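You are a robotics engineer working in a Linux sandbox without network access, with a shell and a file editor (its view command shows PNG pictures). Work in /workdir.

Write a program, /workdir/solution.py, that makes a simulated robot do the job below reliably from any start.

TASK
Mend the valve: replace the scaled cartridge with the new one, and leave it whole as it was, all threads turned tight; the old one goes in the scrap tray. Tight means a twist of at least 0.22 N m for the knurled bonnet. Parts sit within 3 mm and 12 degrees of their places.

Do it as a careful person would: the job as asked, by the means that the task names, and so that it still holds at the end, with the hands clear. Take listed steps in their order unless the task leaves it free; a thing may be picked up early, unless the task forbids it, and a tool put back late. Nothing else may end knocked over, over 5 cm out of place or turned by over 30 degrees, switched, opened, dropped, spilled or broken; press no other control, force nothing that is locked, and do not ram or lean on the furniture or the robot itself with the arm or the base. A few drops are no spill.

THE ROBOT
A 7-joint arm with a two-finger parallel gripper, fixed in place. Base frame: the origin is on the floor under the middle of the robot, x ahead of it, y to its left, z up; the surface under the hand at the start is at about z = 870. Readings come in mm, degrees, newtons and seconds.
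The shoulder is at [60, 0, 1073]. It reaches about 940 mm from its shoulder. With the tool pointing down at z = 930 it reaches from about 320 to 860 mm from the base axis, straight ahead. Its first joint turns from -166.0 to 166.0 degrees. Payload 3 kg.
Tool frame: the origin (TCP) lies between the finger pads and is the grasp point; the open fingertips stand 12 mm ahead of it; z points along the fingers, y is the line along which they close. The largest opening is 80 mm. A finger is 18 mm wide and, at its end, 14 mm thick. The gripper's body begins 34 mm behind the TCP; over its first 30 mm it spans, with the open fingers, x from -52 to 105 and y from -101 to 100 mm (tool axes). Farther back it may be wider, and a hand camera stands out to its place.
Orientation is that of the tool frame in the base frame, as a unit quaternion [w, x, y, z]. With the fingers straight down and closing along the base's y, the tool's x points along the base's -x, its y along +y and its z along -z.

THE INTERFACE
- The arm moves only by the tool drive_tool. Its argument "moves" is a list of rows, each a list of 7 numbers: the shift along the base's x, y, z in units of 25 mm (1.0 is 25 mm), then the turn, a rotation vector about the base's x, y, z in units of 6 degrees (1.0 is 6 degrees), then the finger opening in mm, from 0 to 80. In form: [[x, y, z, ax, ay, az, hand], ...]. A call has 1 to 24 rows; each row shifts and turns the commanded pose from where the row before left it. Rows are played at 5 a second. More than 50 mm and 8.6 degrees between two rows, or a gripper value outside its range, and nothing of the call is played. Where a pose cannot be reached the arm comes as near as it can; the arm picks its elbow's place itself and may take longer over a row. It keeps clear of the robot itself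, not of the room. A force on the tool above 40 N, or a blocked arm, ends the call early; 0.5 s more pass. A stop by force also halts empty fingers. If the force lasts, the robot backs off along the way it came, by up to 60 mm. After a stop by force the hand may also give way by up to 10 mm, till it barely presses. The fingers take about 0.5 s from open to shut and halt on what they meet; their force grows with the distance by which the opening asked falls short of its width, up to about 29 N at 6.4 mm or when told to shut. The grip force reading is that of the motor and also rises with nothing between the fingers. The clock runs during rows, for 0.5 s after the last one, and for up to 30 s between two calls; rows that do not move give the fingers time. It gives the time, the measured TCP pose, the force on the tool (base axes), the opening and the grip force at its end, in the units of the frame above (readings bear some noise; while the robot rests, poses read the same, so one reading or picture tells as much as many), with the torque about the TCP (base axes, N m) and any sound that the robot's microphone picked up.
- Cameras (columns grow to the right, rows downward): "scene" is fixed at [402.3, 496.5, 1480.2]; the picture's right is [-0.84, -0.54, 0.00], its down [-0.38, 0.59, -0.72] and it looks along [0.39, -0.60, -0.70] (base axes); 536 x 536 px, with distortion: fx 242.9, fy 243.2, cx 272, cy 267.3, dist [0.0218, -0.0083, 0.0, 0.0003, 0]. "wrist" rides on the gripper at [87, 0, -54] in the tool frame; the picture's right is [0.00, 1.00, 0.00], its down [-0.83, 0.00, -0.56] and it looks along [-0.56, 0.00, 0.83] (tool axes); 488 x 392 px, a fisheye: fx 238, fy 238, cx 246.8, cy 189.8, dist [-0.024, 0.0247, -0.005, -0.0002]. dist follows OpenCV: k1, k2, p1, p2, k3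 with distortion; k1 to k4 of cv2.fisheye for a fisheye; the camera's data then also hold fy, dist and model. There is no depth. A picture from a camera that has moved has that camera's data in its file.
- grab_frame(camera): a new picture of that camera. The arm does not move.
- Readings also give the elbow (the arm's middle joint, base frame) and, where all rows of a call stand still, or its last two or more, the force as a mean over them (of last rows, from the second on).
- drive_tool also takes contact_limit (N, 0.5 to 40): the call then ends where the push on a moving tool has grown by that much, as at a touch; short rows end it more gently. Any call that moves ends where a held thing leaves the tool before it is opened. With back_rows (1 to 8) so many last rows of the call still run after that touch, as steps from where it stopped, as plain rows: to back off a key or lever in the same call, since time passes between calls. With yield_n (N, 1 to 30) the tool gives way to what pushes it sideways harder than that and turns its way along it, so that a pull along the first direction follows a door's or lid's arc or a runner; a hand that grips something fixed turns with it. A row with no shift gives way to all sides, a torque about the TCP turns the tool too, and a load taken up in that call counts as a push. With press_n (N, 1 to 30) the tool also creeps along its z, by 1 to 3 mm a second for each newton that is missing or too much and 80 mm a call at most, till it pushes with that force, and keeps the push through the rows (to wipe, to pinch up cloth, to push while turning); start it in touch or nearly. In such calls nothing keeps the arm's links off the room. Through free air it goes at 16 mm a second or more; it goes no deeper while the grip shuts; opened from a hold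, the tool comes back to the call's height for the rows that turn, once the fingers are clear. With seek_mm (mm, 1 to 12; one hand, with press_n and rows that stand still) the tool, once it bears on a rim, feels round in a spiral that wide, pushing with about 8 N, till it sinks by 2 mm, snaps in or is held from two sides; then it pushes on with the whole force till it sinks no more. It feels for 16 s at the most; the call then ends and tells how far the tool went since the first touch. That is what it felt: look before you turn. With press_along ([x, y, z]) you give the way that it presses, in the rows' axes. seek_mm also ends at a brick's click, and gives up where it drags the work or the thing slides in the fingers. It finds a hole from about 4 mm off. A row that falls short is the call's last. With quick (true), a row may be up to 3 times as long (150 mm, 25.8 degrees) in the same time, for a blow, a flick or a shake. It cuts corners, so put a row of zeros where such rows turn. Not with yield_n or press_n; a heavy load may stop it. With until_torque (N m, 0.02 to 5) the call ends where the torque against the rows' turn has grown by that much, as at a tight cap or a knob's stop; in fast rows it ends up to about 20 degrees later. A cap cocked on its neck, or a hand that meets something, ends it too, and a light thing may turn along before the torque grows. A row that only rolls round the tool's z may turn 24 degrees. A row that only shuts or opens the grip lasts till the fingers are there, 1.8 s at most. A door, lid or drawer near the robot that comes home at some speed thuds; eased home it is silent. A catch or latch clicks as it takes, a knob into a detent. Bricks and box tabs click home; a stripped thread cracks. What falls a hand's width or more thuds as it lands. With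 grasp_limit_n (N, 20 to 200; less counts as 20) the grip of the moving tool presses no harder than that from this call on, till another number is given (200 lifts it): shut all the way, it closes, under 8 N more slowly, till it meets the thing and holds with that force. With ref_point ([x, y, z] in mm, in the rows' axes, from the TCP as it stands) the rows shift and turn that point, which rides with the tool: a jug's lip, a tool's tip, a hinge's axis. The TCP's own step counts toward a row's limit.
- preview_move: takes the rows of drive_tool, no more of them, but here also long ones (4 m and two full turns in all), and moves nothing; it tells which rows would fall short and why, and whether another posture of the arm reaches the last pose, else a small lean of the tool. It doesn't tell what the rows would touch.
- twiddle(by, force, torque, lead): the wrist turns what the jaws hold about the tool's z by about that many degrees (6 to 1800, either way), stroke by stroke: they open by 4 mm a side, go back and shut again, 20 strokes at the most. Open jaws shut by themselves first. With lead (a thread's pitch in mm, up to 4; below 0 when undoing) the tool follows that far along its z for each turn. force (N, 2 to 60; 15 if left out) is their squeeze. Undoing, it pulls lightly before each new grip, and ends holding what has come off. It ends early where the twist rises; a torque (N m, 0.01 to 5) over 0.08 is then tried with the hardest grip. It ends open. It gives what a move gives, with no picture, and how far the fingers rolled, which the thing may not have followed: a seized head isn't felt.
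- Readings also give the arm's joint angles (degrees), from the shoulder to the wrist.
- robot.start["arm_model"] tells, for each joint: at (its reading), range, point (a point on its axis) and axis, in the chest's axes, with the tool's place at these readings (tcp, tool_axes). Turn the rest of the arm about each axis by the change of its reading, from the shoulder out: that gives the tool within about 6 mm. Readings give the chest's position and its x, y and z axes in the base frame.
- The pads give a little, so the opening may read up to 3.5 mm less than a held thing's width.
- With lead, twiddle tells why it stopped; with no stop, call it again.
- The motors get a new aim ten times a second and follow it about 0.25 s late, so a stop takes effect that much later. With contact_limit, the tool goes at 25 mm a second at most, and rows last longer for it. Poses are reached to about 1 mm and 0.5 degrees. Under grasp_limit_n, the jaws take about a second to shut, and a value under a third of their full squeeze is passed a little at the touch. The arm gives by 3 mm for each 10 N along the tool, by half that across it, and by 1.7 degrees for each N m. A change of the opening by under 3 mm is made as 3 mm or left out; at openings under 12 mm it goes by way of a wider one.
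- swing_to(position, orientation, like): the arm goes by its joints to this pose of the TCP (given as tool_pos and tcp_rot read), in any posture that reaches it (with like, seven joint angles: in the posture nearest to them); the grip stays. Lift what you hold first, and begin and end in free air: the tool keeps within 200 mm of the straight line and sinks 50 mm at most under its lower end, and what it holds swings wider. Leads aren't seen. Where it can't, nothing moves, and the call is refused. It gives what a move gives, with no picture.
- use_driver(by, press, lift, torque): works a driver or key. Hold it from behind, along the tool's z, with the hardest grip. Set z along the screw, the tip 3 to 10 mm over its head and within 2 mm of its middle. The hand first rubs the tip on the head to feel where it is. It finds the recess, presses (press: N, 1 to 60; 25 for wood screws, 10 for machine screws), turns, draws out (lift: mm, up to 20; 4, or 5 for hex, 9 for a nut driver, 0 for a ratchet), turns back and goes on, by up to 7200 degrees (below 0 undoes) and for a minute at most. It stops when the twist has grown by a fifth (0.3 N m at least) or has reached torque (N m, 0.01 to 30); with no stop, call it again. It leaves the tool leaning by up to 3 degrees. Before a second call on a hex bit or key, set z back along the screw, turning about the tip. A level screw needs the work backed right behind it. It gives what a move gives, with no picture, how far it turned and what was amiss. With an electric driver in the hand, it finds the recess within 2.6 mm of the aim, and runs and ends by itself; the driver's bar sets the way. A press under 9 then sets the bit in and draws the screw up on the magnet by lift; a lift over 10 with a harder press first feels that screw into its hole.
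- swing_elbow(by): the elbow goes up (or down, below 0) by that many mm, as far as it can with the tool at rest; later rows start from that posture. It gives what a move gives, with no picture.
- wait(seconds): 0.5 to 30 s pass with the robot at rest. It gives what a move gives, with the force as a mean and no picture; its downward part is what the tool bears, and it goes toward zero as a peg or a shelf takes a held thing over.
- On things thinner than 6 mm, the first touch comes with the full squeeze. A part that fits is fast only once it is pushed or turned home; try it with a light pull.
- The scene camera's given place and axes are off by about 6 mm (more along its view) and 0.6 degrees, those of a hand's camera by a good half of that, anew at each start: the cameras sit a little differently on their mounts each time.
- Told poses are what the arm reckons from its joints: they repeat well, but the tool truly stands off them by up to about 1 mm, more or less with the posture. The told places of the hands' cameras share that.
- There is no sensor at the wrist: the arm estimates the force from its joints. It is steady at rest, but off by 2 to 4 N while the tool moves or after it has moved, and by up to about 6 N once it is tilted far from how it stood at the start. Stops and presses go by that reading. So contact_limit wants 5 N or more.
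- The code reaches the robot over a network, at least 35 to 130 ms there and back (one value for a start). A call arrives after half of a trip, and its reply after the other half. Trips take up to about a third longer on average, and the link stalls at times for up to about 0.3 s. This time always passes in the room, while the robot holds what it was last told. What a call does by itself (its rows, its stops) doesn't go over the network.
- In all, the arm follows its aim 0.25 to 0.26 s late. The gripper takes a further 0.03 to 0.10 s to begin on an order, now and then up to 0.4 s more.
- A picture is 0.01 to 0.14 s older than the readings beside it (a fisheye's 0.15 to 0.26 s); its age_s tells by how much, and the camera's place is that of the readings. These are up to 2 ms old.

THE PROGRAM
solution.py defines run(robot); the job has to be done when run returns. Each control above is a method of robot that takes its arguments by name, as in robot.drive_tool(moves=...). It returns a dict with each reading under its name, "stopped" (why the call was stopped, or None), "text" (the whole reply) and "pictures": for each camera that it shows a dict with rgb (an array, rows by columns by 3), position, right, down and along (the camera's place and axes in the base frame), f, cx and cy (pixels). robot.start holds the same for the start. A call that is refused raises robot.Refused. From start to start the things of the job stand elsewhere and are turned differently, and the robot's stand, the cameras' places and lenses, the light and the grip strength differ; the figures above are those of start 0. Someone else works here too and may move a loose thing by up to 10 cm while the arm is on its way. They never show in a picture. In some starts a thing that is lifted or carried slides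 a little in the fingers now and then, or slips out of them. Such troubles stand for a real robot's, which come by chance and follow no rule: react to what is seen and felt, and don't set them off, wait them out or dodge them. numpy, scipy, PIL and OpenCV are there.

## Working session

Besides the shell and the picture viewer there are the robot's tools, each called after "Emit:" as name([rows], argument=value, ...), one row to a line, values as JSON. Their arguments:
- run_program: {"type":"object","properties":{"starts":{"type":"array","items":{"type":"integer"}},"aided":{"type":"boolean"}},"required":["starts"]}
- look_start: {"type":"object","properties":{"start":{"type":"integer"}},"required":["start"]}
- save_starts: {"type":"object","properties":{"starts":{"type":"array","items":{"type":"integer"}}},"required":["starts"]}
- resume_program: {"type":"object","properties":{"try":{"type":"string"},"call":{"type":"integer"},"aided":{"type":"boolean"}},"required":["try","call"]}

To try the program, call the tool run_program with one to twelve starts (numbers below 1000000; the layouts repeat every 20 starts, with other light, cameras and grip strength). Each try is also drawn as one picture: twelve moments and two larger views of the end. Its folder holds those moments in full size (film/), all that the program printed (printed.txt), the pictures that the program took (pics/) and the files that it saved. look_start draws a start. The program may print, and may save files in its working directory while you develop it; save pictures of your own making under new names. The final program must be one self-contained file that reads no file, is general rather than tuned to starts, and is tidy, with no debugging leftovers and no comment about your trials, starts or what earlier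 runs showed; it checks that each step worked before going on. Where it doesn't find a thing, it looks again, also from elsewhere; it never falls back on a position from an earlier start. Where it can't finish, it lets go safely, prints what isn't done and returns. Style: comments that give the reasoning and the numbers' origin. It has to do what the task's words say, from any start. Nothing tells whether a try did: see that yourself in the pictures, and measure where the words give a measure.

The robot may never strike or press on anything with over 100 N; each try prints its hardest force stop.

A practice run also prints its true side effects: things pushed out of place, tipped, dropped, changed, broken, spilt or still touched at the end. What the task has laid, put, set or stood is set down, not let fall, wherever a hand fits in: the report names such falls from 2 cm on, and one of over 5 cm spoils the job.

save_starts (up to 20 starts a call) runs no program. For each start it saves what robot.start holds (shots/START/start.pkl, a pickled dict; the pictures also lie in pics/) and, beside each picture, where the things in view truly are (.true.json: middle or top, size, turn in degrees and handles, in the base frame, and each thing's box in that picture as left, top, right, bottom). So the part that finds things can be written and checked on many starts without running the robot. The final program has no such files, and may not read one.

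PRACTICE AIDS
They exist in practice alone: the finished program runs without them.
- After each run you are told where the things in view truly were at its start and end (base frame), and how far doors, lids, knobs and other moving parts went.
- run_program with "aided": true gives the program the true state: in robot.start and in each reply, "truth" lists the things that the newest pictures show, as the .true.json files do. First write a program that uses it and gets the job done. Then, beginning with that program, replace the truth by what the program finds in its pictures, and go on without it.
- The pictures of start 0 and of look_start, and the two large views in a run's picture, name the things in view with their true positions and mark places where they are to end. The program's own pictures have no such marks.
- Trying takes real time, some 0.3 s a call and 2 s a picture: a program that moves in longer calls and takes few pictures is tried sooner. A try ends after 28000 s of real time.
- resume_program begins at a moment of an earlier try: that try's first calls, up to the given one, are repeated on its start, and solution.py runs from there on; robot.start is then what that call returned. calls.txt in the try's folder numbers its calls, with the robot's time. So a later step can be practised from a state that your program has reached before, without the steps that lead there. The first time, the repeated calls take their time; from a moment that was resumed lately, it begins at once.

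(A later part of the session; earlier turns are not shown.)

View /workdir/runs/039_start210/film.png

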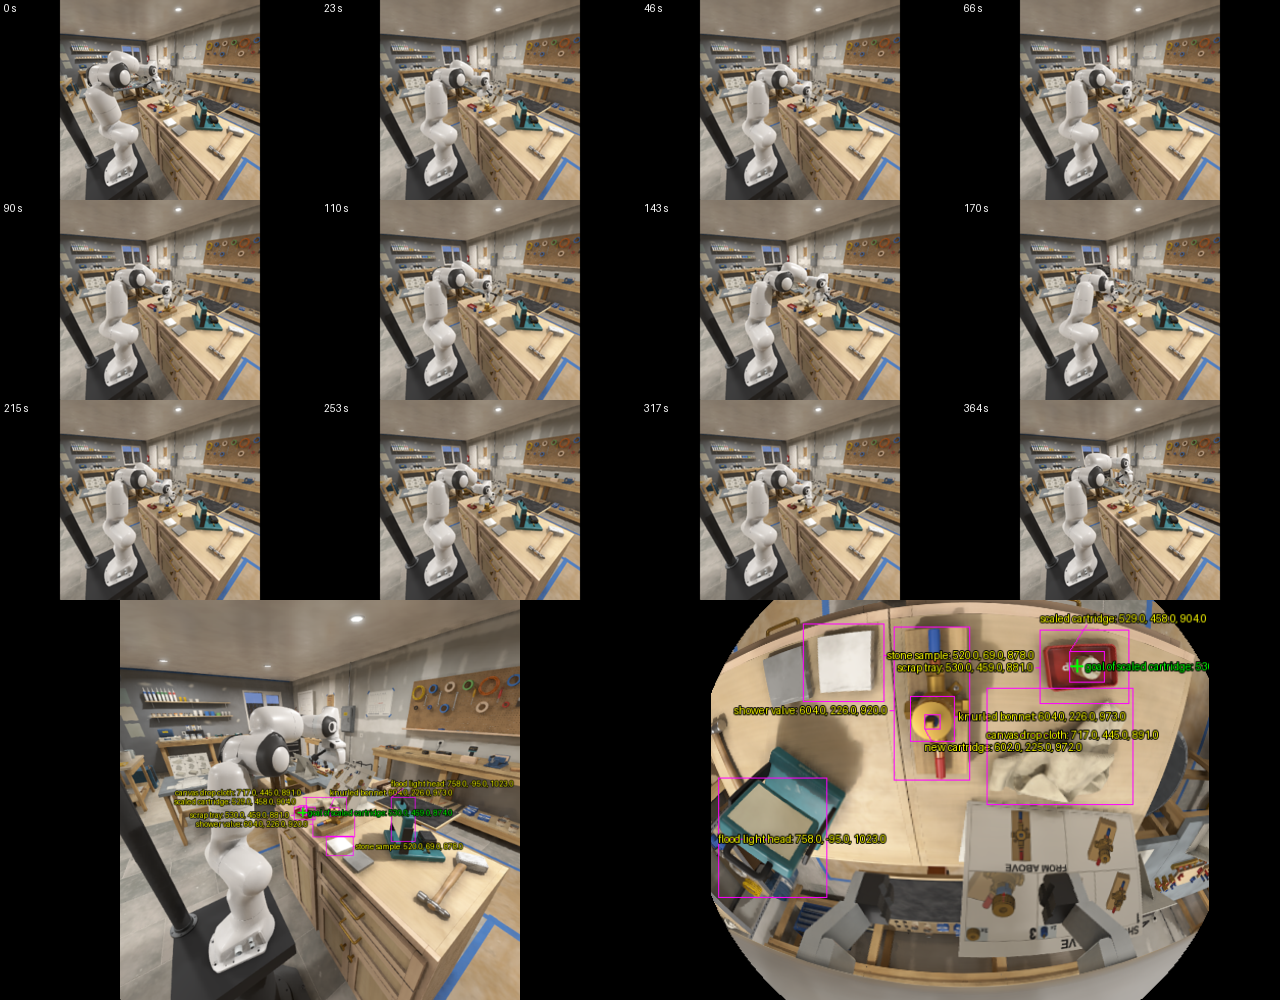

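```bash
cd /workdir && sed -n 1,520p solution.py
```

```text
"""Replace the scaled cartridge of a shower valve with the new one.

The bonnet is unscrewed and parked on the bench, the old cartridge goes into
the scrap tray, the new one goes into the valve with its lug in the slot, and
the bonnet is screwed back on until the wrist feels it tight.

All things are found with the wrist camera, by fitting the outlines of
cylinders to edges in its pictures. Every step begins by looking and ends with
a check, so a step that went wrong (a part was moved, or slipped) is simply
begun again. Units are mm, degrees, N and N m.
"""
from collections import namedtuple
from contextlib import suppress
from itertools import islice

import cv2
import numpy as np
from scipy import ndimage
from scipy.optimize import least_squares
from scipy.spatial.transform import Rotation


# ---------------------------------------------------------------- geometry

def unit(vectors):
    return vectors / (np.linalg.norm(vectors, axis=-1, keepdims=True) + 1e-9)


def wrap(angle):
    return (angle + 180) % 360 - 180


def spin(x=0.0, y=0.0, z=0.0):
    """The matrix of a rotation vector."""
    return Rotation.from_rotvec([x, y, z], degrees=True).as_matrix()


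def rotation_vector(matrix):
    return Rotation.from_matrix(matrix).as_rotvec(degrees=True)


def bearing(vector):
    return np.degrees(np.arctan2(vector[1], vector[0]))


def apart(a, b):
    """The distance between two places, seen from above."""
    return np.hypot(a[0] - b[0], a[1] - b[1])


def grid(*axes):
    return np.stack(np.meshgrid(*axes, indexing="ij"), -1).reshape(-1, len(axes))


class Pose:
    """A rigid frame. `pose @ other` chains frames or carries points out of it."""

    def __init__(self, at=(0, 0, 0), axes=np.eye(3)):
        self.at = np.array(at, float)
        self.axes = axes

    def __matmul__(self, other):
        if isinstance(other, Pose):
            return Pose(self @ other.at, self.axes @ other.axes)
        return np.asarray(other, float) @ self.axes.T + self.at

    def inverse(self):
        return Pose(-self.at @ self.axes, self.axes.T)

    def shifted(self, x=0.0, y=0.0, z=0.0):
        return Pose(self.at + (x, y, z), self.axes)

    def at_height(self, z):
        return self.shifted(z=z - self.at[2])

    @property
    def yaw(self):
        return bearing(self.axes[:, 0])

    @property
    def lean(self):
        """The angle between the frame's z and straight up."""
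        return np.degrees(np.arccos(np.clip(self.axes[2, 2], -1, 1)))


# ------------------------------------------------------------------- parts
# Sizes were measured on the parts, from pictures and by touch. A part's frame
# has its origin in the middle of its underside, z up along its axis, and x
# towards the key: the cartridge's lug, or the valve's slot and blue pipe.

BENCH = 870.0           # height of the bench top, as the task gives it
NECK_TOP = BENCH + 106  # rim of the valve's bore
CARTRIDGE_SEAT = BENCH + 72   # underside of a cartridge that is fully home
BONNET_SEAT = BENCH + 89      # underside of the bonnet when it is tight
PITCH = 2.0             # of the bonnet's thread
THREAD = 4 * 360.0      # from where the thread takes to the seat
SLEEVE_Z = 53.0         # the pipes' coloured sleeves, above the bench
SLEEVE_FROM, SLEEVE_TO = 77.1, 115.2    # and from the valve's axis
BODY_TOP, STEM_TOP = 42.0, 61.0         # of a cartridge
STEM_WIDTH = 10.0       # its square stem: 8.5 across the flats, 12 across the corners
TRAY_SIZE = (130.0, 75.0)
TRAY_FLOOR, TRAY_RIM = BENCH + 4, BENCH + 22
# A part that is let go at this lean settles on the nearest face; it would
# take twice as much to make it tip the other way.
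SETTLES = 16

# A cylinder from end `a` to end `b`. `channel` is the picture channel in which
# its edges are sought, and `edges` says which of them show there:
#   "outer"  the silhouette          "crown"  only its arc at end b
#   "band"   the side's outline      "rim"    the whole circle at end b
#   "ring"   the circle at end b, where the side faces the eye
#   "sunk"   the circle at end b, deep in a cup: only from within 27 degrees
Drum = namedtuple("Drum", "a b radius edges channel")

VALVE = (Drum((SLEEVE_FROM, 0, SLEEVE_Z), (SLEEVE_TO, 0, SLEEVE_Z), 7.8, "band", "blue"),
         Drum((-SLEEVE_FROM, 0, SLEEVE_Z), (-SLEEVE_TO, 0, SLEEVE_Z), 7.8, "band", "red"))
CLOSED_VALVE = VALVE + (Drum((0, 0, 89), (0, 0, 117), 25.3, "crown", "rgb"),)
# What the hand has to keep off, as upright columns: x, y, radius and top.
VALVE_COLUMNS = np.vstack([grid(np.arange(-110, 111, 20), [0], [17], [70]),             # pipes
                           grid([0], [-34, 34], [16], [70]),                            # side plugs
                           grid(np.arange(-108, 109, 12), [-31, 31], [15], [38])])      # wooden block

# `marks` are details that tell a part's top from its underside. `height` is
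# that of its body, and `length` includes the stem; `hold` is the height at
# which the jaws best take the body.
Part = namedtuple("Part", "name body marks radius height length hold")
STEM = Drum((0, 0, BODY_TOP), (0, 0, STEM_TOP), 5.0, "outer", "rgb")
O_RING = Drum((0, 0, 9), (0, 0, 9.8), 17.7, "ring", "line")
SCALE = Drum((0, 0, BODY_TOP - 1), (0, 0, BODY_TOP), 17.0, "rim", "rgb")      # a white crust on the top
HOLE = Drum((0, 0, 27), (0, 0, 28), 8.6, "rim", "rgb")
BORE = Drum((0, 0, 1), (0, 0, 0), 21.5, "rim", "rgb")
INNER_HOLE = Drum((0, 0, 27), (0, 0, 26), 8.6, "sunk", "rgb")
# A cartridge's ends are chamfered by 1 mm.
NEW = Part("new cartridge", Drum((0, 0, 1), (0, 0, BODY_TOP - 1), 17.5, "outer", "blue"),
           (STEM, O_RING), 17.5, BODY_TOP, STEM_TOP, 32.0)
OLD = Part("old cartridge", Drum((0, 0, 1), (0, 0, BODY_TOP - 0.5), 17.6, "outer", "rgb"),
           (STEM, O_RING, SCALE), 17.5, BODY_TOP, STEM_TOP, 32.0)
BONNET = Part("bonnet", Drum((0, 0, 0), (0, 0, 28), 25.3, "outer", "rgb"),
              (HOLE, BORE, INNER_HOLE), 25.4, 28.0, 28.0, 14.0)


def middle(part, pose):
    return pose @ (0, 0, part.height / 2)


def hull(part, pose):
    """Points on a part's two rims and at its tip."""
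    turns = np.radians(np.arange(0, 360, 20))
    rims = [(part.radius * np.cos(turn), part.radius * np.sin(turn), z) for turn in turns for z in (0, part.height)]
    return pose @ [*rims, (0, 0, part.length)]


def at_rest(part, pose, floor):
    """A pose that nearly stands or lies on a floor, made to do so exactly."""
    lean = 90 * round(pose.lean / 90)
    if abs(pose.lean - lean) > SETTLES or hull(part, pose)[:, 2].min() > floor + 6:
        return pose
    level = Pose(middle(part, pose), spin(z=bearing(pose.axes[:, 2])) @ spin(y=lean)) @ Pose((0, 0, -part.height / 2))
    return level.shifted(z=floor - hull(part, level)[:, 2].min())


def tray_rim(tray, inset):
    """Points all round the tray's rim, so far inside its outer edge."""
    points = grid(np.linspace(-1, 1, 21), np.linspace(-1, 1, 13))
    points = points[abs(points).max(1) == 1] * (np.array(TRAY_SIZE) / 2 - inset)
    return tray.at_height(TRAY_RIM) @ np.pad(points, ((0, 0), (0, 1)))


def outline(drum, eyes, spacing):
    """Points on a drum's edges as seen from each eye, all in the part's frame.

    Returns the points, the edge's direction at each, and which of them show.
    """
    a, b = np.array(drum.a, float), np.array(drum.b, float)
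    axis = unit(b - a)
    first = unit(np.cross(axis, (0, 1, 0)))
    angles = np.linspace(0, 2 * np.pi, int(2 * np.pi * drum.radius / spacing) + 6, endpoint=False)
    ring = np.outer(np.cos(angles), first) + np.outer(np.sin(angles), np.cross(axis, first))
    side = (eyes - a) @ ring.T > drum.radius
    # A line on the side is lost where that is seen at a grazing angle.
    square = (eyes - a) @ ring.T > drum.radius + 0.3 * np.linalg.norm(eyes - a, axis=1, keepdims=True)
    steep = (unit(eyes - b) @ axis > np.cos(np.radians(27)))[:, None]
    pieces = []
    for end, outward in ((a, -1), (b, 1)):
        face = (outward * (eyes - end) @ axis > 0)[:, None] & np.ones_like(side)
        top = face & (outward > 0)
        shows = {"outer": side != face, "crown": top & ~side, "band": side, "rim": top,
                 "ring": square & (outward > 0), "sunk": top & steep}[drum.edges]
        pieces.append((end + drum.radius * ring, np.cross(axis, ring), shows))
    if drum.edges in ("outer", "band"):
        # The two lines along which the line of sight grazes the side.
        radial = eyes - a - np.outer((eyes - a) @ axis, axis)
        cosine = np.minimum(drum.radius / (np.linalg.norm(radial, axis=1, keepdims=True) + 1e-9), 1)
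        count = int(np.linalg.norm(b - a) / spacing)
        line = a + np.outer((np.arange(count) + 0.5) / count, b - a)
        for sign in (-1, 1):
            graze = cosine * unit(radial) + sign * np.sqrt(1 - cosine ** 2) * np.cross(axis, unit(radial))
            pieces.append((line + drum.radius * graze[:, None], axis, np.tile(cosine < 1, count)))
    points = [np.broadcast_to(p, shows.shape + (3,)) for p, _, shows in pieces]
    ways = [np.broadcast_to(w, shows.shape + (3,)) for _, w, shows in pieces]
    return np.concatenate(points, 1), np.concatenate(ways, 1), np.hstack([p[2] for p in pieces])


# ------------------------------------------------------------------ vision

def sample(image, pixels):
    """Interpolated values of an image with channels, at (column, row) pixels."""
    where = [pixels[..., 1], pixels[..., 0]]
    return np.stack([ndimage.map_coordinates(image[..., c], where, order=1, mode="nearest")
                     for c in range(image.shape[2])], -1)


class View:
    """A picture of the wrist's fisheye camera, with its place."""

    def __init__(self, picture, mount):
        told = Pose(picture["position"], np.array([picture[k] for k in ("right", "down", "along")]).T)
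        self.pose = told @ mount
        self.focus = np.array([picture["f"], picture["fy"]])
        self.centre = np.array([picture["cx"], picture["cy"]])
        self.lens = np.r_[1, picture["dist"]]
        self.rgb = picture["rgb"].astype(np.float32)
        red, green, blue = cv2.split(self.rgb)
        # Linear in the colours, so that blur does not shift an edge. In "blue"
        # and "red" the thing is brighter than wood, brass and copper.
        self.channels = {"rgb": self.rgb, "blue": (blue - red)[..., None],
                         "red": (red - 2 * green)[..., None], "line": self.rgb.max(-1, keepdims=True)}
        # Masks by colour ratios, which hold in any brightness; the small
        # offsets keep out the grain of dark places.
        red, green, blue = cv2.split(cv2.GaussianBlur(self.rgb, (0, 0), 0.8))
        self.blue = (blue > 1.35 * red + 8) & (blue > 1.15 * green + 4)
        self.red = (red > 1.75 * green + 8) & (red > 1.6 * blue + 8) & (green < 1.35 * blue + 8)
        self.brass = (blue < 0.55 * red) & ~self.red | (green > 235)    # it may glare
        # The room shows inside the lens's circle and above the gripper's body.
        rows, columns = red.shape
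        self.open = np.zeros(red.shape, np.uint8)
        cv2.circle(self.open, np.int32(self.centre), int(1.03 * self.focus[0]), 1, -1)
        cv2.rectangle(self.open, (0, 0), (columns - 1, rows - 1), 0, 5)
        self.open[int(0.85 * rows):] = 0

    def hide(self, corners):
        """Leave out what lies behind a convex body close to the camera."""
        cv2.fillConvexPoly(self.open, cv2.convexHull(np.int32(self.project(corners))), 0)

    def project(self, points, correction=Pose()):
        local = (self.pose @ correction).inverse() @ points
        angle = np.arctan2(np.hypot(local[..., 0], local[..., 1]), local[..., 2])
        radius = angle * np.polyval(self.lens[::-1], angle ** 2)
        return self.centre + self.focus * unit(local[..., :2]) * radius[..., None]

    def on_plane(self, pixels, height):
        """Where the pixels' rays meet a level plane; far away if they do not."""
        offset = (np.asarray(pixels, float) - self.centre) / self.focus
        angles = np.linspace(0, 1.5, 300)
        angle = np.interp(np.linalg.norm(offset, axis=-1, keepdims=True),
                          angles * np.polyval(self.lens[::-1], angles ** 2), angles)
        rays = np.concatenate([unit(offset) * np.sin(angle), np.cos(angle)], -1) @ self.pose.axes.T
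        return self.pose.at + rays * (height - self.pose.at[2]) / np.minimum(rays[..., 2:], -0.01)

    def shows(self, pixels):
        return ndimage.map_coordinates(self.open, [pixels[..., 1], pixels[..., 0]], order=0) > 0

    def trace(self, drum, pose, spacing, shifts=np.zeros((1, 3))):
        """A drum's outline for each shift of its part: points in the part's
        frame, their pixels, the outward normals there, and which are in view."""
        points, ways, shown = outline(drum, pose.inverse() @ (self.pose.at - shifts), spacing)
        pixels = self.project(pose @ points + shifts[:, None])
        normals = unit(self.project(pose @ (points + 0.1 * ways) + shifts[:, None]) - pixels)
        normals = normals[..., ::-1] * (1, -1)
        inner = self.project(pose @ (np.add(drum.a, drum.b) / 2) + shifts[:, None])
        normals *= np.sign(np.sum((pixels - inner) * normals, -1, keepdims=True))
        return points, pixels, normals, shown & self.shows(pixels)

    def step_across(self, channel, pixels, normals, half):
        """How much a channel falls across pixels; for "rgb" how much it changes,
        and for "line" how much darker it is there than to both sides."""
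        image = self.channels[channel]
        if channel == "line":
            sides = np.minimum(sample(image, pixels - 3 * normals), sample(image, pixels + 3 * normals))
            return (sides - sample(image, pixels))[..., 0]
        change = sample(image, pixels - half * normals) - sample(image, pixels + half * normals)
        return np.linalg.norm(change, axis=-1) if channel == "rgb" else change[..., 0]

    def score(self, drum, pose, shifts, reach=2.0):
        """From 0 to 1, how well a drum's outline lies within `reach` pixels of
        edges, for each shift."""
        _, pixels, normals, shown = self.trace(drum, pose, 10.0, shifts)
        across = self.step_across(drum.channel, pixels, normals, reach)
        along = self.step_across(drum.channel, pixels, normals[..., ::-1] * (1, -1), reach)
        return np.sum(np.clip((across - abs(along)) / 40, 0, 1) * shown, 1) / np.maximum(shown.sum(1), 12)

    def find_edges(self, channel, pixels, normals, reach):
        """The offset of the best edge along each normal, and a weight for it."""
        offsets = np.arange(-reach - 0.5, reach + 0.6, 0.5)
        normals = normals[:, None]
        steps = self.step_across(channel, pixels[:, None] + offsets[:, None] * normals, normals, 0.5)
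        best = 1 + np.argmax(steps[:, 1:-1] * (1 - 0.4 * (offsets[1:-1] / reach) ** 2), 1)
        before, peak, after = (steps[np.arange(len(best)), best + k] for k in (-1, 0, 1))
        # Grain makes steps of up to 6 grey levels; a clear edge has 20 or more.
        found = (peak >= np.maximum(before, after)) & (peak > 6)
        between = 0.25 * (before - after) / np.minimum(before - 2 * peak + after, -1e-6)
        # The parts are darker than the bench, whose light spills 0.3 px over them.
        return found * (offsets[best] + between + 0.3), found * np.minimum(peak / 20, 1)


# `support` is the share of the outline that lies on a clear edge.
Fit = namedtuple("Fit", "pose support correction")


def fit(drums, pose, views, spread, pivot=None, reaches=(5, 3, 2), mount_spread=(0,) * 6):
    """Move a part's pose until its outline lies on the edges in the views.

    `spread` says how far it is expected to shift along and turn about the axes
    of `pivot` (0: not at all), and `mount_spread` the same for the camera on
    its mount. `reaches` are the pixels searched on each side, round by round.
    """
    pivot = pivot or Pose(pose.at)
    local = pivot.inverse() @ pose
    spread = np.array([*spread, *mount_spread], float)
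    free = spread > 0

    def unpack(x):
        d = np.zeros(12)
        d[free] = x * spread[free]
        return pivot @ Pose(d[:3], spin(*d[3:6])) @ local, Pose(d[6:9], spin(*d[9:]))

    def misses(x):
        moved, correction = unpack(x)
        return np.concatenate([np.sum((view.project(moved @ points, correction) - edges) * normals, 1)
                               for view, points, edges, normals, _ in matches])

    def cost(x):
        # Edges that belong to something else count no more than a near miss.
        miss = misses(x)
        return np.r_[weights * miss / np.hypot(1, 2 * miss / reach), x]

    x = np.zeros(free.sum())
    for reach in reaches:
        moved, correction = unpack(x)
        matches = []
        for view in views:
            for drum in drums:
                points, _, normals, shown = view.trace(drum, moved, 3.0)
                points, normals = points[shown], normals[shown]
                pixels = view.project(moved @ points, correction)
                offsets, weights = view.find_edges(drum.channel, pixels, normals, reach)
                matches.append((view, points, pixels + offsets[:, None] * normals, normals, weights))
        weights = np.concatenate([match[-1] for match in matches])
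        x = least_squares(cost, x, max_nfev=15).x
    moved, correction = unpack(x)
    # A few points at the picture's border must not pass for a whole outline.
    return Fit(moved, np.sum(weights * (abs(misses(x)) < 1.2)) / max(len(weights), 24), correction)


def blobs(mask, least):
    """The pixels of each patch of a mask that has at least so many."""
    count, labels = cv2.connectedComponents(mask.astype(np.uint8))
    sizes = np.bincount(labels.ravel())
    return [np.argwhere(labels == k)[:, ::-1] for k in range(1, count) if sizes[k] >= least]


def find_valve(view):
    """The valve's pose, from a blue and a red sleeve the right distance apart."""
    blue, red = ([view.on_plane(blob.mean(0), BENCH + SLEEVE_Z) for blob in blobs(mask, 12)]
                 for mask in (view.blue, view.red))
    fits = []
    for cold in blue:
        for hot in red:
            # The bonnet may hide a part of the far sleeve, hence the wide margin.
            if abs(apart(cold, hot) - SLEEVE_FROM - SLEEVE_TO) < 28 and apart(cold, (0, 0)) < 1000:
                guess = Pose((cold + hot) / 2, spin(z=bearing(cold - hot))).at_height(BENCH)
                fits.append(fit(VALVE, guess, [view], (10, 10, 0, 0, 0, 5), reaches=(9, 6, 3, 2)))
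    best = max(fits, key=lambda found: found.support, default=None)
    return best.pose if best and best.support > 0.55 else None


def calibrate(pictures, valve):
    """Fit the valve's pose and the camera's mount to pictures at several headings.

    An offset of the camera turns with the hand and the valve does not, which
    tells the two apart.
    """
    # Each picture alone shows the valve displaced by the camera's offset,
    # which can reach 10 mm: too far for the edges of all to be matched at once.
    shifts = grid(np.arange(-24, 25, 2.0), np.arange(-24, 25, 2.0), np.arange(-15, 16, 3.0))
    equations, displacements = [], []
    for picture in pictures:
        view = View(picture, Pose())
        shift = shifts[np.argmax(sum(view.score(drum, valve, shifts) for drum in CLOSED_VALVE))]
        alone = fit(CLOSED_VALVE, valve.shifted(*shift), [view], (3, 3, 3, 0, 0, 2))
        equations.append(np.hstack([np.eye(3, 2), -view.pose.axes]))
        displacements.append(alone.pose.at - valve.at)
    x, y, *offset = np.linalg.lstsq(np.vstack(equations), np.hstack(displacements), rcond=None)[0]
    found = fit(CLOSED_VALVE, valve.shifted(x, y), [View(picture, Pose(offset)) for picture in pictures],
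                (5, 5, 0, 0, 0, 3), reaches=(6, 4, 2, 2), mount_spread=(3, 3, 3, 0.35, 0.35, 0.35))
    return found._replace(correction=Pose(offset) @ found.correction)


def find_tray(view):
    """The tray's pose, with x along it: the red patch that has its size."""
    for blob in blobs(view.red, 150):
        places = view.on_plane(blob, TRAY_RIM - 3)[:, :2].astype(np.float32)
        centre, sides, angle = cv2.minAreaRect(places)
        if np.all(abs(np.sort(sides)[::-1] - TRAY_SIZE) < 14):
            return Pose((*centre, TRAY_FLOOR), spin(z=angle + 90 * (sides[1] > sides[0])))
    return None


def tray_is_at(view, tray):
    """Whether the tray is still there, from a view that may show only some of it."""
    pixels = view.project(tray_rim(tray, 9))
    whole = cv2.morphologyEx(view.red.astype(np.float32), cv2.MORPH_CLOSE, np.ones((21, 21)))    # despite its gloss
    red = sample(whole[..., None], pixels[view.shows(pixels)])
    return len(red) > 15 and red.mean() > 0.8


def cartridge_in(view, valve):
    """The cartridge whose top shows in the valve. None if there is only brass:
    the bonnet is on, or the bore is empty."""
    ring = [(13 * np.cos(turn), 13 * np.sin(turn), BODY_TOP) for turn in np.arange(0, 6.2, 0.2)]
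    red, _, blue = np.median(sample(view.rgb, view.project(valve.at_height(CARTRIDGE_SEAT) @ ring)), 0)
    # Blue over red is 0.35 for brass, 0.85 for the scale and 2.7 for the new plastic.
    return NEW if blue > 1.5 * red else OLD if blue > 0.6 * red else None


def height_on_valve(view, valve, part, seat):
    """How far above its seat a part stands in or on the valve, to 2 mm; None
    if it does not. Only the far edge of its top is sure to show."""
    drums = [part.body._replace(edges="crown", channel="rgb"), *([HOLE] if part is BONNET else [])]
    fits = [fit(drums, valve.at_height(seat + z), [view], (0.7, 0.7, 3, 0, 0, 0), reaches=(3, 2))
            for z in range(0, 16, 4)]
    found = max(fits, key=lambda one: one.support)
    return found.pose.at[2] - seat if found.support > 0.4 else None


def coloured_like(view, part):
    return view.blue if part is NEW else view.brass if part is BONNET else ~(view.blue | view.red)


def change(view, earlier):
    """From 0 to 1, how much each pixel's tint differs from a picture taken at
    the same pose. Unlike the brightness, the tint ignores shadows."""
    logs = (np.log(cv2.GaussianBlur(one.rgb, (0, 0), 1) + 10) for one in (view, earlier))
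    now, then = (log[..., 1:] - log[..., :1] for log in logs)
    now -= np.median(now - then, axis=(0, 1))
    # Poses repeat to a pixel, so only what exceeds the neighbours counts.
    around = np.ones((3, 3))
    excess = np.maximum(now - cv2.dilate(then, around), cv2.erode(then, around) - now).max(-1)
    # Grain gives 0.02, and the old cartridge on wood 0.15.
    return np.clip((excess - 0.02) / 0.1, 0, 1)


def leads(part, views, earlier, centre):
    """Places where several wide views agree that a part may be, the likeliest first."""
    places = disc(centre, 440, 5, BENCH + np.arange(16, 130, 8))
    places = places[apart(places.T, (0, 0)) < 860]
    pixels = [view.project(places) for view in views]
    # Blue is sign enough for the new cartridge; the others look too much like wood.
    signs = [coloured_like(view, part) * view.open * (1.0 if part is NEW else change(view, then))
             for view, then in zip(views, earlier)]
    while True:
        votes = np.prod([sample(cv2.GaussianBlur(sign, (0, 0), 6)[..., None], where)[:, 0] + 0.05
                         for sign, where in zip(signs, pixels)], 0)
        best = np.argmax(votes)
        if votes[best] < 0.003:     # more than one view alone can give
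            return
        yield places[best]
        for sign, where in zip(signs, pixels):
            cv2.circle(sign, np.int32(where[best]), 18, 0, -1)      # a part's size from up there


def disc(centre, radius, step, heights):
    """Places on a grid within a circle, at some heights."""
    steps = np.arange(-radius, radius + 1, step)
    places = grid(steps + centre[0], steps + centre[1], heights)
    return places[apart(places.T, centre) <= radius]


def guesses(views, part, leans, middles, reach):
    """Rough poses of a part with one of some leans and its middle at one of
    some places: the best first, and each unlike those before."""
    for view in views:
        share = cv2.blur(coloured_like(view, part).astype(np.float32), (15, 15))
        middles = middles[sample(share[..., None], view.project(middles))[:, 0] > 0.4]
    if not len(middles):
        return
    poses = [Pose(axes=spin(z=yaw) @ spin(y=lean)) @ Pose((0, 0, -part.height / 2))
             for lean in leans for yaw in range(0, 360, 15 if lean % 180 else 360)]
    axes = np.array([pose.axes[:, 2] for pose in poses])
    scores = np.array([sum(view.score(part.body, pose, middles, reach) for view in views) for pose in poses])
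    while scores.max() > 0:
        which, where = np.unravel_index(np.argmax(scores), scores.shape)
        yield poses[which].shifted(*middles[where])
        scores[np.ix_(abs(axes @ axes[which]) > 0.9, np.linalg.norm(middles - middles[where], axis=1) < 10)] = 0


def find_standing(view, part, place):
    """The pose of a part that still stands upright at about a place, from one view."""
    rough = guesses([view], part, [0], disc(place, 18, 3, [place[2]]), 2)
    fits = [fit([part.body], pose, [view], (4, 4, 1, 0, 0, 0)) for pose in islice(rough, 3)]
    best = max(fits, key=lambda found: found.support, default=None)
    return best.pose if best and best.support > 0.52 else None


def find_fallen(views, part, place, floor):
    """The pose of a part that lies near a place in any way, with its middle
    above the height `floor`, from views on all sides of it."""
    heights = max(place[2], floor) + np.arange(-24, 25, 6)
    rough = guesses(views, part, range(0, 91, 18), disc(place, 24, 4, heights[heights > floor]), 3)
    centre, end_for_end = Pose((0, 0, part.height / 2)), Pose((0, 0, part.height), spin(y=180))
    fits = [fit([part.body, *part.marks], one, views, (5, 5, 5, 15, 15, 0), one @ centre, (6, 4, 3, 2))
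            for pose in islice(rough, 8) for one in (pose, pose @ end_for_end)]
    best = max((found for found in fits if middle(part, found.pose)[2] > floor),
               key=lambda found: found.support, default=None)
    return best.pose if best and best.support > 0.4 else None


def find_key(view, pose):
    """The upright new cartridge's pose, turned so that x points to its lug.
```

```bash
cd /workdir && sed -n 520,1000p solution.py
```

```text
    A white stripe on the top marks the lug. Returns None if it does not show.
    """
    angles = np.arange(360.0)
    radii, turns = np.meshgrid(np.arange(9.5, 16, 1.0), np.radians(angles), indexing="ij")
    points = pose @ np.stack([radii * np.cos(turns), radii * np.sin(turns), np.full_like(radii, BODY_TOP)], -1)
    whiteness = sample(view.rgb, view.project(points)).min(-1)
    # The stem, whose end may glint, hides what lies behind it.
    hidden = np.zeros(radii.shape, bool)
    for height in np.linspace(BODY_TOP, STEM_TOP, 6):
        hidden |= np.linalg.norm(view.project(points) - view.project(pose @ (0, 0, height)), axis=-1) \
            < 7 * view.focus[0] / np.linalg.norm(pose @ (0, 0, height) - view.pose.at)
    profile = np.sum((whiteness - np.median(whiteness)) * ~hidden, 0) / np.maximum(np.sum(~hidden, 0), 2)
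    # The stripe is 3 mm wide: about 14 degrees of this ring.
    ridge = ndimage.gaussian_filter1d(profile, 4, mode="wrap") - ndimage.gaussian_filter1d(profile, 20, mode="wrap")
    best = np.argmax(ridge)
    rival = ridge[abs(wrap(angles - best)) > 30].max()
    if ridge[best] < max(12, 2 * rival):
        return None
    return pose @ Pose(axes=spin(z=angles[best]))


class Clutter:
    """A map of where the bench is not bare, from one view."""

    CELL = 4.0

    def __init__(self, view, centre):
        steps = np.arange(-440, 441, self.CELL)
        self.corner = centre[:2] + steps[0]
        self.places = grid(steps + centre[0], steps + centre[1], [BENCH]).reshape(len(steps), len(steps), 3)
        pixels = view.project(self.places)
        # The tint does not depend on light and shade; the median wipes out
        # grain and thin lines such as joints in the top.
        colour = cv2.medianBlur(sample(view.rgb, pixels), 5) + 8
        tint = np.log(colour[..., 0] / colour[..., 2])
        # Most of what lies round the valve is bench, so that gives the bench's tint.
        tint -= np.median(tint[np.linalg.norm(self.places - centre, axis=-1) < 200])
        # Stone, cloth and paper are greyer than wood, but so is wood in glare.
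        self.map = (tint < np.where(colour[..., 0] > 255, -0.22, -0.10)) | (tint > 0.18) | ~view.shows(pixels)
        # The tray and the new cartridge are kept track of by themselves.
        tracked = cv2.dilate((view.blue | view.red).astype(np.float32), np.ones((7, 7)))
        self.map &= sample(tracked[..., None], pixels)[..., 0] < 0.5
        # A patch over 130 mm wide is the floor if it lies on the robot's side. Else it
        # is hidden by something tall, like the lamp, which gets a berth of 35 mm.
        cores = self.distances(~ndimage.binary_fill_holes(self.map)) > 65
        behind = self.places[..., 0] > centre[0]
        self.tall = self.distances(cores & behind) < 65 + 35
        self.floor = self.distances(cores & ~behind) < 65 + self.CELL

    def distances(self, cells):
        """For each place of the map, its distance from the nearest of some cells."""
        return ndimage.distance_transform_edt(~cells) * self.CELL

    def under(self, points, tall=False):
        """Which of the points lie over clutter, or over tall clutter."""
        cells = np.clip(np.int32((points[:, :2] - self.corner) / self.CELL + 0.5), 0, len(self.map) - 1)
        cells = tuple(cells.T)
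        return self.tall[cells] if tall else self.map[cells] & ~self.floor[cells]

    def mark(self, place, radius):
        self.map |= apart(self.places.T, place).T < radius


# --------------------------------------------------------------------- arm

class Mishap(Exception):
    """A step did not work out and has to be begun again."""


DOWN = np.diag([-1.0, 1.0, -1.0])   # the tool's axes, pointing down at heading 0
FINGER_WIDTH = 18.0
SWING = 135.0   # the hand turns this far to either side of its easy heading


def hand(at, heading, tilt=0.0):
    """A tool pose: pointing down, turned about the vertical by `heading`, and
    tilted about the line of the jaws (above 0 lifts the camera's side)."""
    return Pose(at, spin(z=heading) @ DOWN @ spin(y=tilt))


def easy_heading(at):
    """The heading at which the last joint stands in the middle of its range."""
    return bearing(at) + 45


def heading_of(tool):
    """A tool pose's heading, counted the way round that the last joint allows."""
    easy = easy_heading(tool.at)
    return easy + wrap(bearing(tool.axes[:, 1]) - 90 - easy)


def strain(tool):
    return abs(heading_of(tool) - easy_heading(tool.at))


def within_reach(place, height):
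    """The point at a height over a place, drawn towards the robot as far as the
    arm needs; it reaches 860 mm near the bench, and less the higher it is."""
    reach = 850 - 0.33 * (height - BENCH)
    return np.array([*np.multiply(place[:2], min(1, reach / apart(place, (0, 0)))), height])


def between(start, end, step, turn):
    """Tool poses all along a straight way, at most `step` mm and `turn` degrees apart."""
    ends = np.array([[*p.at, heading_of(p), *rotation_vector(hand(p.at, heading_of(p)).axes.T @ p.axes)]
                     for p in (start, end)])
    shift, turned = (np.linalg.norm(change) for change in np.split(ends[1] - ends[0], [3]))
    return [Pose(row[:3], spin(z=row[3]) @ DOWN @ spin(*row[4:]))
            for row in np.linspace(*ends, int(max(shift / step, turned / turn)) + 2)]


def finger_points(opening):
    """The corners of each finger in the tool frame, from the sizes in the task."""
    return np.array([[(x, side * (opening / 2 + out), z) for x in (-FINGER_WIDTH / 2, FINGER_WIDTH / 2)
                      for out, z in ((0, 12), (14, 12), (26, -20), (0, -20))] for side in (-1, 1)])


def hand_points(opening):
    """Points on the hand and the wrist in the tool frame. Along the edges that
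    may come lowest they lie so close that the tray's rim cannot pass between."""
    body = grid(np.linspace(-52, 52, 7), np.linspace(-101, 101, 21), [-34])
    back = grid([-52, 0, 52], np.linspace(-101, 101, 9), [-64, -94])
    camera = grid(np.linspace(60, 105, 6), np.linspace(-25, 25, 6), [-54, -85])
    wrist = [(55 * np.cos(turn), 55 * np.sin(turn), z) for turn in np.arange(0, 6.2, 0.52) for z in (-130, -170, -210)]
    # Nothing else may come between the jaws, or it would be pinched too.
    jaws = grid([0], np.linspace(-1, 1, 15) * (opening / 2 + 14), [12])
    return np.vstack([body, back, camera, wrist, jaws, *finger_points(opening)])


class Arm:
    """Turns poses into rows for drive_tool, and watches the grip."""

    def __init__(self, robot):
        self.robot = robot
        self.reading = robot.start
        self.opening = 80.0
        self.gripped = None     # width of what the jaws hold

    @property
    def pose(self):
        w, x, y, z = self.reading["tcp_rot"]
        return Pose(self.reading["tool_pos"], Rotation.from_quat([x, y, z, w]).as_matrix())

    def rows(self, steps):
        """Steps (shift, rotation vector) in the units of drive_tool."""
        return [[float(v) for v in (*np.divide(step[:3], 25), *np.divide(step[3:], 6), self.opening)]
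                for step in steps]

    def play(self, steps, **stops):
        """Play steps. False if one of `stops` ended them."""
        for first in range(0, len(steps), 24):
            self.reading = self.robot.drive_tool(moves=self.rows(steps[first:first + 24]), **stops)
            if self.gripped and self.reading["grip_width"] < self.gripped - 5:
                self.gripped = None
                raise Mishap("the part slipped out of the fingers")
            if self.reading["stopped"]:
                if not stops:
                    raise Mishap(self.reading["stopped"])
                return False
        return True

    def way(self, targets, step, turn):
        """Steps through some tool poses, of at most `step` mm and `turn` degrees."""
        poses = [self.pose]
        for target in targets:
            poses += between(poses[-1], target, step, turn)[1:]
        return [(*b.at - a.at, *rotation_vector(b.axes @ a.axes.T)) for a, b in zip(poses, poses[1:])]

    def reaches(self, *targets):
        return "would fall short" not in self.robot.preview_move(moves=self.rows(self.way(targets, 150, 20)))

    def goto(self, *targets, step=45.0):
        # The arm lags its aim, and the pictures lag the arm: end on a still row.
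        self.play(self.way(targets, step, 8) + [np.zeros(6)])
        miss = targets[-1].inverse() @ self.pose
        if np.linalg.norm(miss.at) > 8 or np.linalg.norm(rotation_vector(miss.axes)) > 5:
            raise Mishap("the arm fell short of its aim")

    def settle(self, target, point=(0, 0, 0)):
        """Go to a pose, and correct it for a point of the tool. About half of
        the error is play in the joints, which changes with the next move."""
        self.goto(target, step=20)
        self.play([(*(target @ point - self.pose @ point) / 2, 0, 0, 0)])

    def feel_down(self, height, step=1.5):
        """Sink to a height of the TCP, or until something bears the tool.

        The force reading is noisy, so a touch counts only if a second push
        gains no ground.
        """
        for _ in range(6):
            before = self.pose.at[2]
            count = int(abs(before - height) / step) + 1
            if self.play([(0, 0, (height - before) / count, 0, 0, 0)] * count, contact_limit=6):
                break
            if before - self.pose.at[2] < 0.7:
                break

    def rise(self, by, step=10.0, rest=0):
        """Shift the aim up (or down). Against something fixed, that is a push."""
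        count = int(abs(by) / step) + 1
        self.play([(0, 0, by / count, 0, 0, 0)] * count + [np.zeros(6)] * rest)

    def roll(self, by, step=23.9, rest=0, **stops):
        """Turn about the vertical through the TCP; returns how far it went."""
        before = heading_of(self.pose)
        count = int(abs(by) / step - 1e-6) + 1
        self.play([(0, 0, 0, 0, 0, by / count)] * count + [np.zeros(6)] * rest, **stops)
        return heading_of(self.pose) - before

    def open(self, opening):
        self.gripped = None
        self.opening = opening
        self.play([np.zeros(6)] * 2)

    def grip(self, width):
        """Shut the jaws on something of a known width."""
        self.opening = 0.0
        self.play([np.zeros(6)] * 2)
        if abs(self.reading["grip_width"] - width) > 3.6:    # the pads give by up to 3.5 mm
            raise Mishap("the jaws did not close on the part")
        self.gripped = self.reading["grip_width"]

    def load(self):
        """The upward force on the tool, as a mean over some still rows."""
        self.play([np.zeros(6)] * 3)
        return self.reading["mean force"][2]


# --------------------------------------------------------------------- job

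LOOK_HEIGHT = BENCH + 190   # the fingertips clear even a cartridge stuck on the rim
# Tool places and headings from which the camera takes in the whole work area.
SURVEYS = (((520, 120), 0), ((500, 330), 20), ((500, -120), -10), ((560, 220), 90), ((440, 100), 0))
SURVEY_HEIGHT = BENCH + 350
OVERVIEWS = ((-40, -130), (-40, 190), (-40, 0))     # tool places, from the valve
STEM_GRIP = 55.5        # TCP over a cartridge's foot: the fingertips 1.5 mm over its shoulder
BONNET_GRIP = 19.0      # TCP over the bonnet's foot: the fingertips stay off the valve's body
BONNET_WIDTH = 2 * BONNET.radius
BONNET_OPENING = 66.0
# Tilted further at a part on the bench, the camera or the wrist would touch it.
LEAST_TILT, MOST_TILT = -33, 42
CLEARANCE = 14.0        # under a carried part, which may slide down in the jaws by 10 mm
STROKE = 215.0          # of the wrist, well inside its range
DRAG = 0.35             # the valve stands loose on the bench, and spins at about this twist
PRESS = 4.5             # aimed this much lower, the gripping hand holds it down with some 12 N
# 0.22 N m is asked for; half as much again covers the reading's error.
TIGHT = 0.33
NUDGE = 2.0             # once seated, the twist grows by 0.1 N m over this angle
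# Offsets (x, y and turn) at which a part is offered to the valve until it goes on.
# The first comes twice, as each try measures the grip anew; the others span the aim's error.
OFFERS = ((0, 0, 0), (0, 0, 0), (1.3, 0, 0), (-1.3, 0, 0), (0, 1.3, 0), (0, -1.3, 0), (0, 0, 5), (0, 0, -5))
ATTEMPTS = 5            # at each step of the job

# `doubt` ranks a grasp against others, in the unit of Job.awkwardness.
Grasp = namedtuple("Grasp", "tool opening width doubt", defaults=[0])
Held = namedtuple("Held", "part grip")      # `grip`: the part's pose in the tool frame


def footings(grip):
    """The ways to put down a part held so: the hand's tilt, the lean at which
    the part comes to rest (0 or 90), and by how much it has yet to settle."""
    for tilt in range(MOST_TILT, LEAST_TILT, -6):
        lean = (hand((0, 0, 0), 0, tilt) @ grip).lean
        for rest in (0, 90):
            if abs(lean - rest) <= SETTLES:
                yield tilt, rest, abs(lean - rest)


def stem_grasps(pose, turns=range(0, 360, 90)):
    """Ways to take an upright cartridge by its stem; by default, by the flats."""
    for tilt in (0, 10, -10, 18, -18, 26, -26):
        # Tilted, a corner of each fingertip dips by half the finger's width.
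        dip = FINGER_WIDTH / 2 * np.sin(np.radians(abs(tilt)))
        for turn in turns:
            yield Grasp(hand(pose @ (0, 0, STEM_GRIP + dip), pose.yaw + turn, tilt), 30, STEM_WIDTH)


def loose_grasps(part, pose):
    """Ways to take a part in any pose, where it does not matter how it is keyed:
    across its body, by its stem if it stands, or by its ends if it lies."""
    if pose.lean < 8 and part is not BONNET:
        yield from stem_grasps(pose.shifted(z=1.5), range(0, 360, 15))
    along, width = bearing(pose.axes[:, 2]), 2 * part.radius
    if abs(pose.lean - 90) > 82:
        holds = [(heading, part.hold, width, 0) for heading in range(0, 360, 15)]
    else:
        holds = [(along + turn, part.hold, width, 0) for turn in (0, 180)]
    if abs(pose.lean - 90) < 10:
        holds += [(along + turn, part.length / 2, part.length, 0) for turn in (90, 270)]
        # Jaws that come askew turn a lying cartridge into line as they shut.
        holds += [(along + turn + skew, part.hold - 8, width, skew)
                  for turn in (0, 180) for skew in (-30, -15, 15, 30) if part is not BONNET]
    for heading, height, width, skew in holds:
        span = (width + FINGER_WIDTH * np.sin(np.radians(abs(skew)))) / np.cos(np.radians(skew))
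        # The fingertips reach up to 15 mm below the TCP.
        for lift in (19, 23):
            at = pose @ (0, 0, height)
            at[2] = max(at[2], hull(part, pose)[:, 2].min() + lift)
            for tilt in (0, 10, -10, 18, -18, 26, -26, LEAST_TILT, MOST_TILT):
                for play in (16, 9):
                    doubt = abs(skew) + (lift - 19) / 2 + 2 * (16 - play)
                    yield Grasp(hand(at, heading, tilt), span + play, width, doubt)


class Job:
    def __init__(self, robot):
        self.robot = robot
        self.arm = Arm(robot)
        self.mount = Pose()     # where the camera truly sits, in its told frame
        self.valve = None       # as last seen
        self.axis = None        # the valve's pose for turning the bonnet
        self.valve_top = CARTRIDGE_SEAT + STEM_TOP
        self.tray = None
        self.clutter = None
        self.overviews = []     # (tool place, view) of the untouched bench
        self.seen = {}          # part -> its last known pose off the valve
        self.held = None
        self.hindered = []      # tool poses that the fingers could not sink to
        self.unscrewed = 0.0    # the bonnet's angle from its seat

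    # ---- getting about

    def obstacles(self, but=None):
        """The known things as upright columns: rows of x, y, radius and top."""
        x, y, top = (self.valve @ VALVE_COLUMNS[:, [0, 1, 3]]).T
        columns = [np.c_[x, y, VALVE_COLUMNS[:, 2], top], (*self.valve.at[:2], 26, self.valve_top)]
        if self.tray:
            columns.append(np.insert(tray_rim(self.tray, 2), 2, 3, axis=1))
        for part, pose in self.seen.items():
            if part is not but:
                columns.append((*middle(part, pose)[:2], part.radius + 10 * (pose.lean > 45),
                                hull(part, pose)[:, 2].max()))
        return np.vstack(columns)

    def awkwardness(self, tool, opening, but=None, load=np.zeros((0, 3))):
        """A cost for a tool pose; infinite if the hand, or the points of its
        load, do not fit in there. Its unit is one degree of tilt."""
        points = tool @ hand_points(opening)
        if points[:, 2].min() < BENCH + 1.5 or strain(tool) > SWING:
            return np.inf
        x, y, radius, top = self.obstacles(but).T
        both = np.vstack([points, load])
        beside = np.hypot(both[:, :1] - x, both[:, 1:2] - y) - radius
        gaps = np.maximum(beside, both[:, 2:] - top).min(0)
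        # Poses are good to about 2 mm. A tighter fit is a last resort, and never
        # one with the tray's thin rim.
        if np.any(gaps < np.where(radius > 10, -3, 2.5)):
            return np.inf
        squeeze = max(0, 15 - gaps.min()) + 100 * (5.5 - gaps.min()) * (gaps.min() < 2.5)
        # Clutter is of unknown height: the lower the hand is over it, the worse.
        # Only the fingers may go as low as the stone samples' 16 mm.
        over = points[self.clutter.under(points)]
        if np.any((over[:, 2] < BENCH + 20) & (np.linalg.norm(over - tool.at, axis=1) > 70)):
            return np.inf
        risk = 15 * len(over) / len(points) + BENCH + 70 - over[:, 2].min(initial=BENCH + 70)
        risk += 200 * np.sum(self.clutter.under(points, tall=True))
        stretch = max(0, apart(tool @ (0, 0, -210), (0, 0)) - 790)      # of the arm, out to its wrist
        return (180 - tool.lean) + squeeze + risk + stretch + strain(tool) / 30

    def best_reachable(self, options, what):
        """From (cost, tool poses, option), the cheapest option at which the arm
        can come down to all those poses."""
        for cost, tools, option in sorted(options, key=lambda one: one[0])[:100]:
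            if np.isfinite(cost) and all(self.arm.reaches(tool.at_height(LOOK_HEIGHT), tool) for tool in tools):
                return option
        raise Mishap(f"there is no room for the hand to {what}")

    def clear_height(self, tool):
        """The TCP's height at which the hand may pass a tool pose. A part is
        carried no higher than need be, so that it cannot fall far."""
        if not self.held:
            return max(tool.at[2], LOOK_HEIGHT)
        points = np.vstack([tool @ hand_points(self.arm.gripped), hull(self.held.part, tool @ self.held.grip)])
        x, y, radius, top = self.obstacles().T
        near = np.hypot(points[:, :1] - x, points[:, 1:2] - y) < radius + 20
        # The tray may have been moved anywhere, and the cloth is 60 mm high.
        ground = np.maximum(np.max(near * top, 1), np.where(self.clutter.under(points), BENCH + 60, TRAY_RIM))
        return tool.at[2] + np.max(ground + CLEARANCE - points[:, 2])

    def travel(self, tool):
        """Go to a tool pose by a way that clears everything on the bench."""
        step = 25 if self.held else 45
        way = between(self.arm.pose, tool, 0.8 * step, 7.5)
        # Go up one step early and down one late, and never dip in between.
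        heights = ndimage.maximum_filter1d([self.clear_height(pose) for pose in way], 3)
        heights = np.minimum(np.maximum.accumulate(heights), np.maximum.accumulate(heights[::-1])[::-1])
        way = [pose.at_height(height) for pose, height in zip(way, heights)]
        if abs(heights[0] - self.arm.pose.at[2]) > 3:
            self.arm.goto(way[0], step=step)
        self.arm.goto(*way[1:], step=step)
        if abs(heights[-1] - tool.at[2]) > 3:
            self.arm.goto(tool, step=step)

    # ---- looking

    def picture(self):
        return self.robot.grab_frame(camera="wrist")["pictures"]["wrist"]

    def look(self):
        view = View(self.picture(), self.mount)
        for finger in finger_points(self.arm.reading["grip_width"]):
            view.hide(self.arm.pose @ finger)
        return view

    def look_at(self, place, headings=range(0, 360, 15)):
        """A view from almost straight above a place, at the handiest heading."""
        tools = [hand(within_reach(place, LOOK_HEIGHT), heading) @ Pose((-40, 0, 0)) for heading in headings]
        now = heading_of(self.arm.pose)
        self.travel(min(tools, key=lambda tool: self.awkwardness(tool, 0) + abs(heading_of(tool) - now) / 30))
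        return self.look()

    def go_high(self, place, heading=0):
        """Go to where the camera has a wide view."""
        if self.arm.pose.at[2] < SURVEY_HEIGHT - 30:
            self.arm.goto(self.arm.pose.at_height(SURVEY_HEIGHT - 30))
        self.arm.goto(hand(within_reach(place, SURVEY_HEIGHT), heading))

    def survey_for(self, finder, name):
        """Look for something from one place after another."""
        for place, heading in SURVEYS:
            self.go_high(place, heading)
            found = finder(self.look())
            if found:
                return found
        raise Mishap(f"the {name} was not found")

    def get_bearings(self):
        """Find the valve, find on it how the camera sits on its mount, and note
        how the bench looks before anything is touched."""
        self.valve = self.survey_for(find_valve, "valve")
        places = self.valve.at[:2] + np.array(OVERVIEWS)
        wide, close = [], []
        for place in places:
            self.go_high(place)
            wide.append(self.picture())
        for turn in (-45, 35, 115):
            self.travel(hand(self.valve.at_height(LOOK_HEIGHT).at, easy_heading(self.valve.at) + turn))
            close.append(self.picture())
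        found = calibrate(wide[-1:] + close, self.valve)
        if found.support < 0.45:
            raise Mishap("the valve does not show clearly")
        self.valve = self.axis = found.pose
        self.mount = found.correction
        views = [View(picture, self.mount) for picture in wide]
        self.overviews = list(zip(places, views))
        self.clutter = Clutter(views[-1], self.valve.at)
        self.tray = find_tray(views[1]) or self.survey_for(find_tray, "tray")
        for place in islice(leads(NEW, views, views, self.valve.at), 1):
            self.seen[NEW] = Pose(place).at_height(BENCH)

    def look_at_valve(self):
        """Measure the valve afresh, from across its pipes; returns the view."""
        for _ in range(3):
            before = self.valve
            view = self.look_at(before.at, (before.yaw - 90, before.yaw + 90))
            self.valve = find_valve(view) or self.survey_for(find_valve, "valve")
            # The jaws drag the loose valve to where it is believed to be, so
            # following each look's error would make it creep.
            if apart(self.valve.at, self.axis.at) > 4:
                self.axis = self.valve
            if apart(self.valve.at, before.at) < 10 and apart(self.arm.pose.at, self.valve.at) < 60:
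                return view
        raise Mishap("the valve does not show clearly")

    def look_at_tray(self):
        """Measure the tray afresh, from across it; returns how far it has moved."""
        first = self.tray
        for _ in range(3):
            before = self.tray
            view = self.look_at(before.at, (before.yaw - 90, before.yaw + 90))
            self.tray = find_tray(view) or self.survey_for(find_tray, "tray")
            if apart(self.tray.at, before.at) < 25:
                return apart(self.tray.at, first.at)
        raise Mishap("the tray does not show clearly")

    def in_tray(self, part, pose):
        x, y, _ = self.tray.inverse() @ middle(part, pose)
        return abs(x) < TRAY_SIZE[0] / 2 - 12 and abs(y) < TRAY_SIZE[1] / 2 - 12
```

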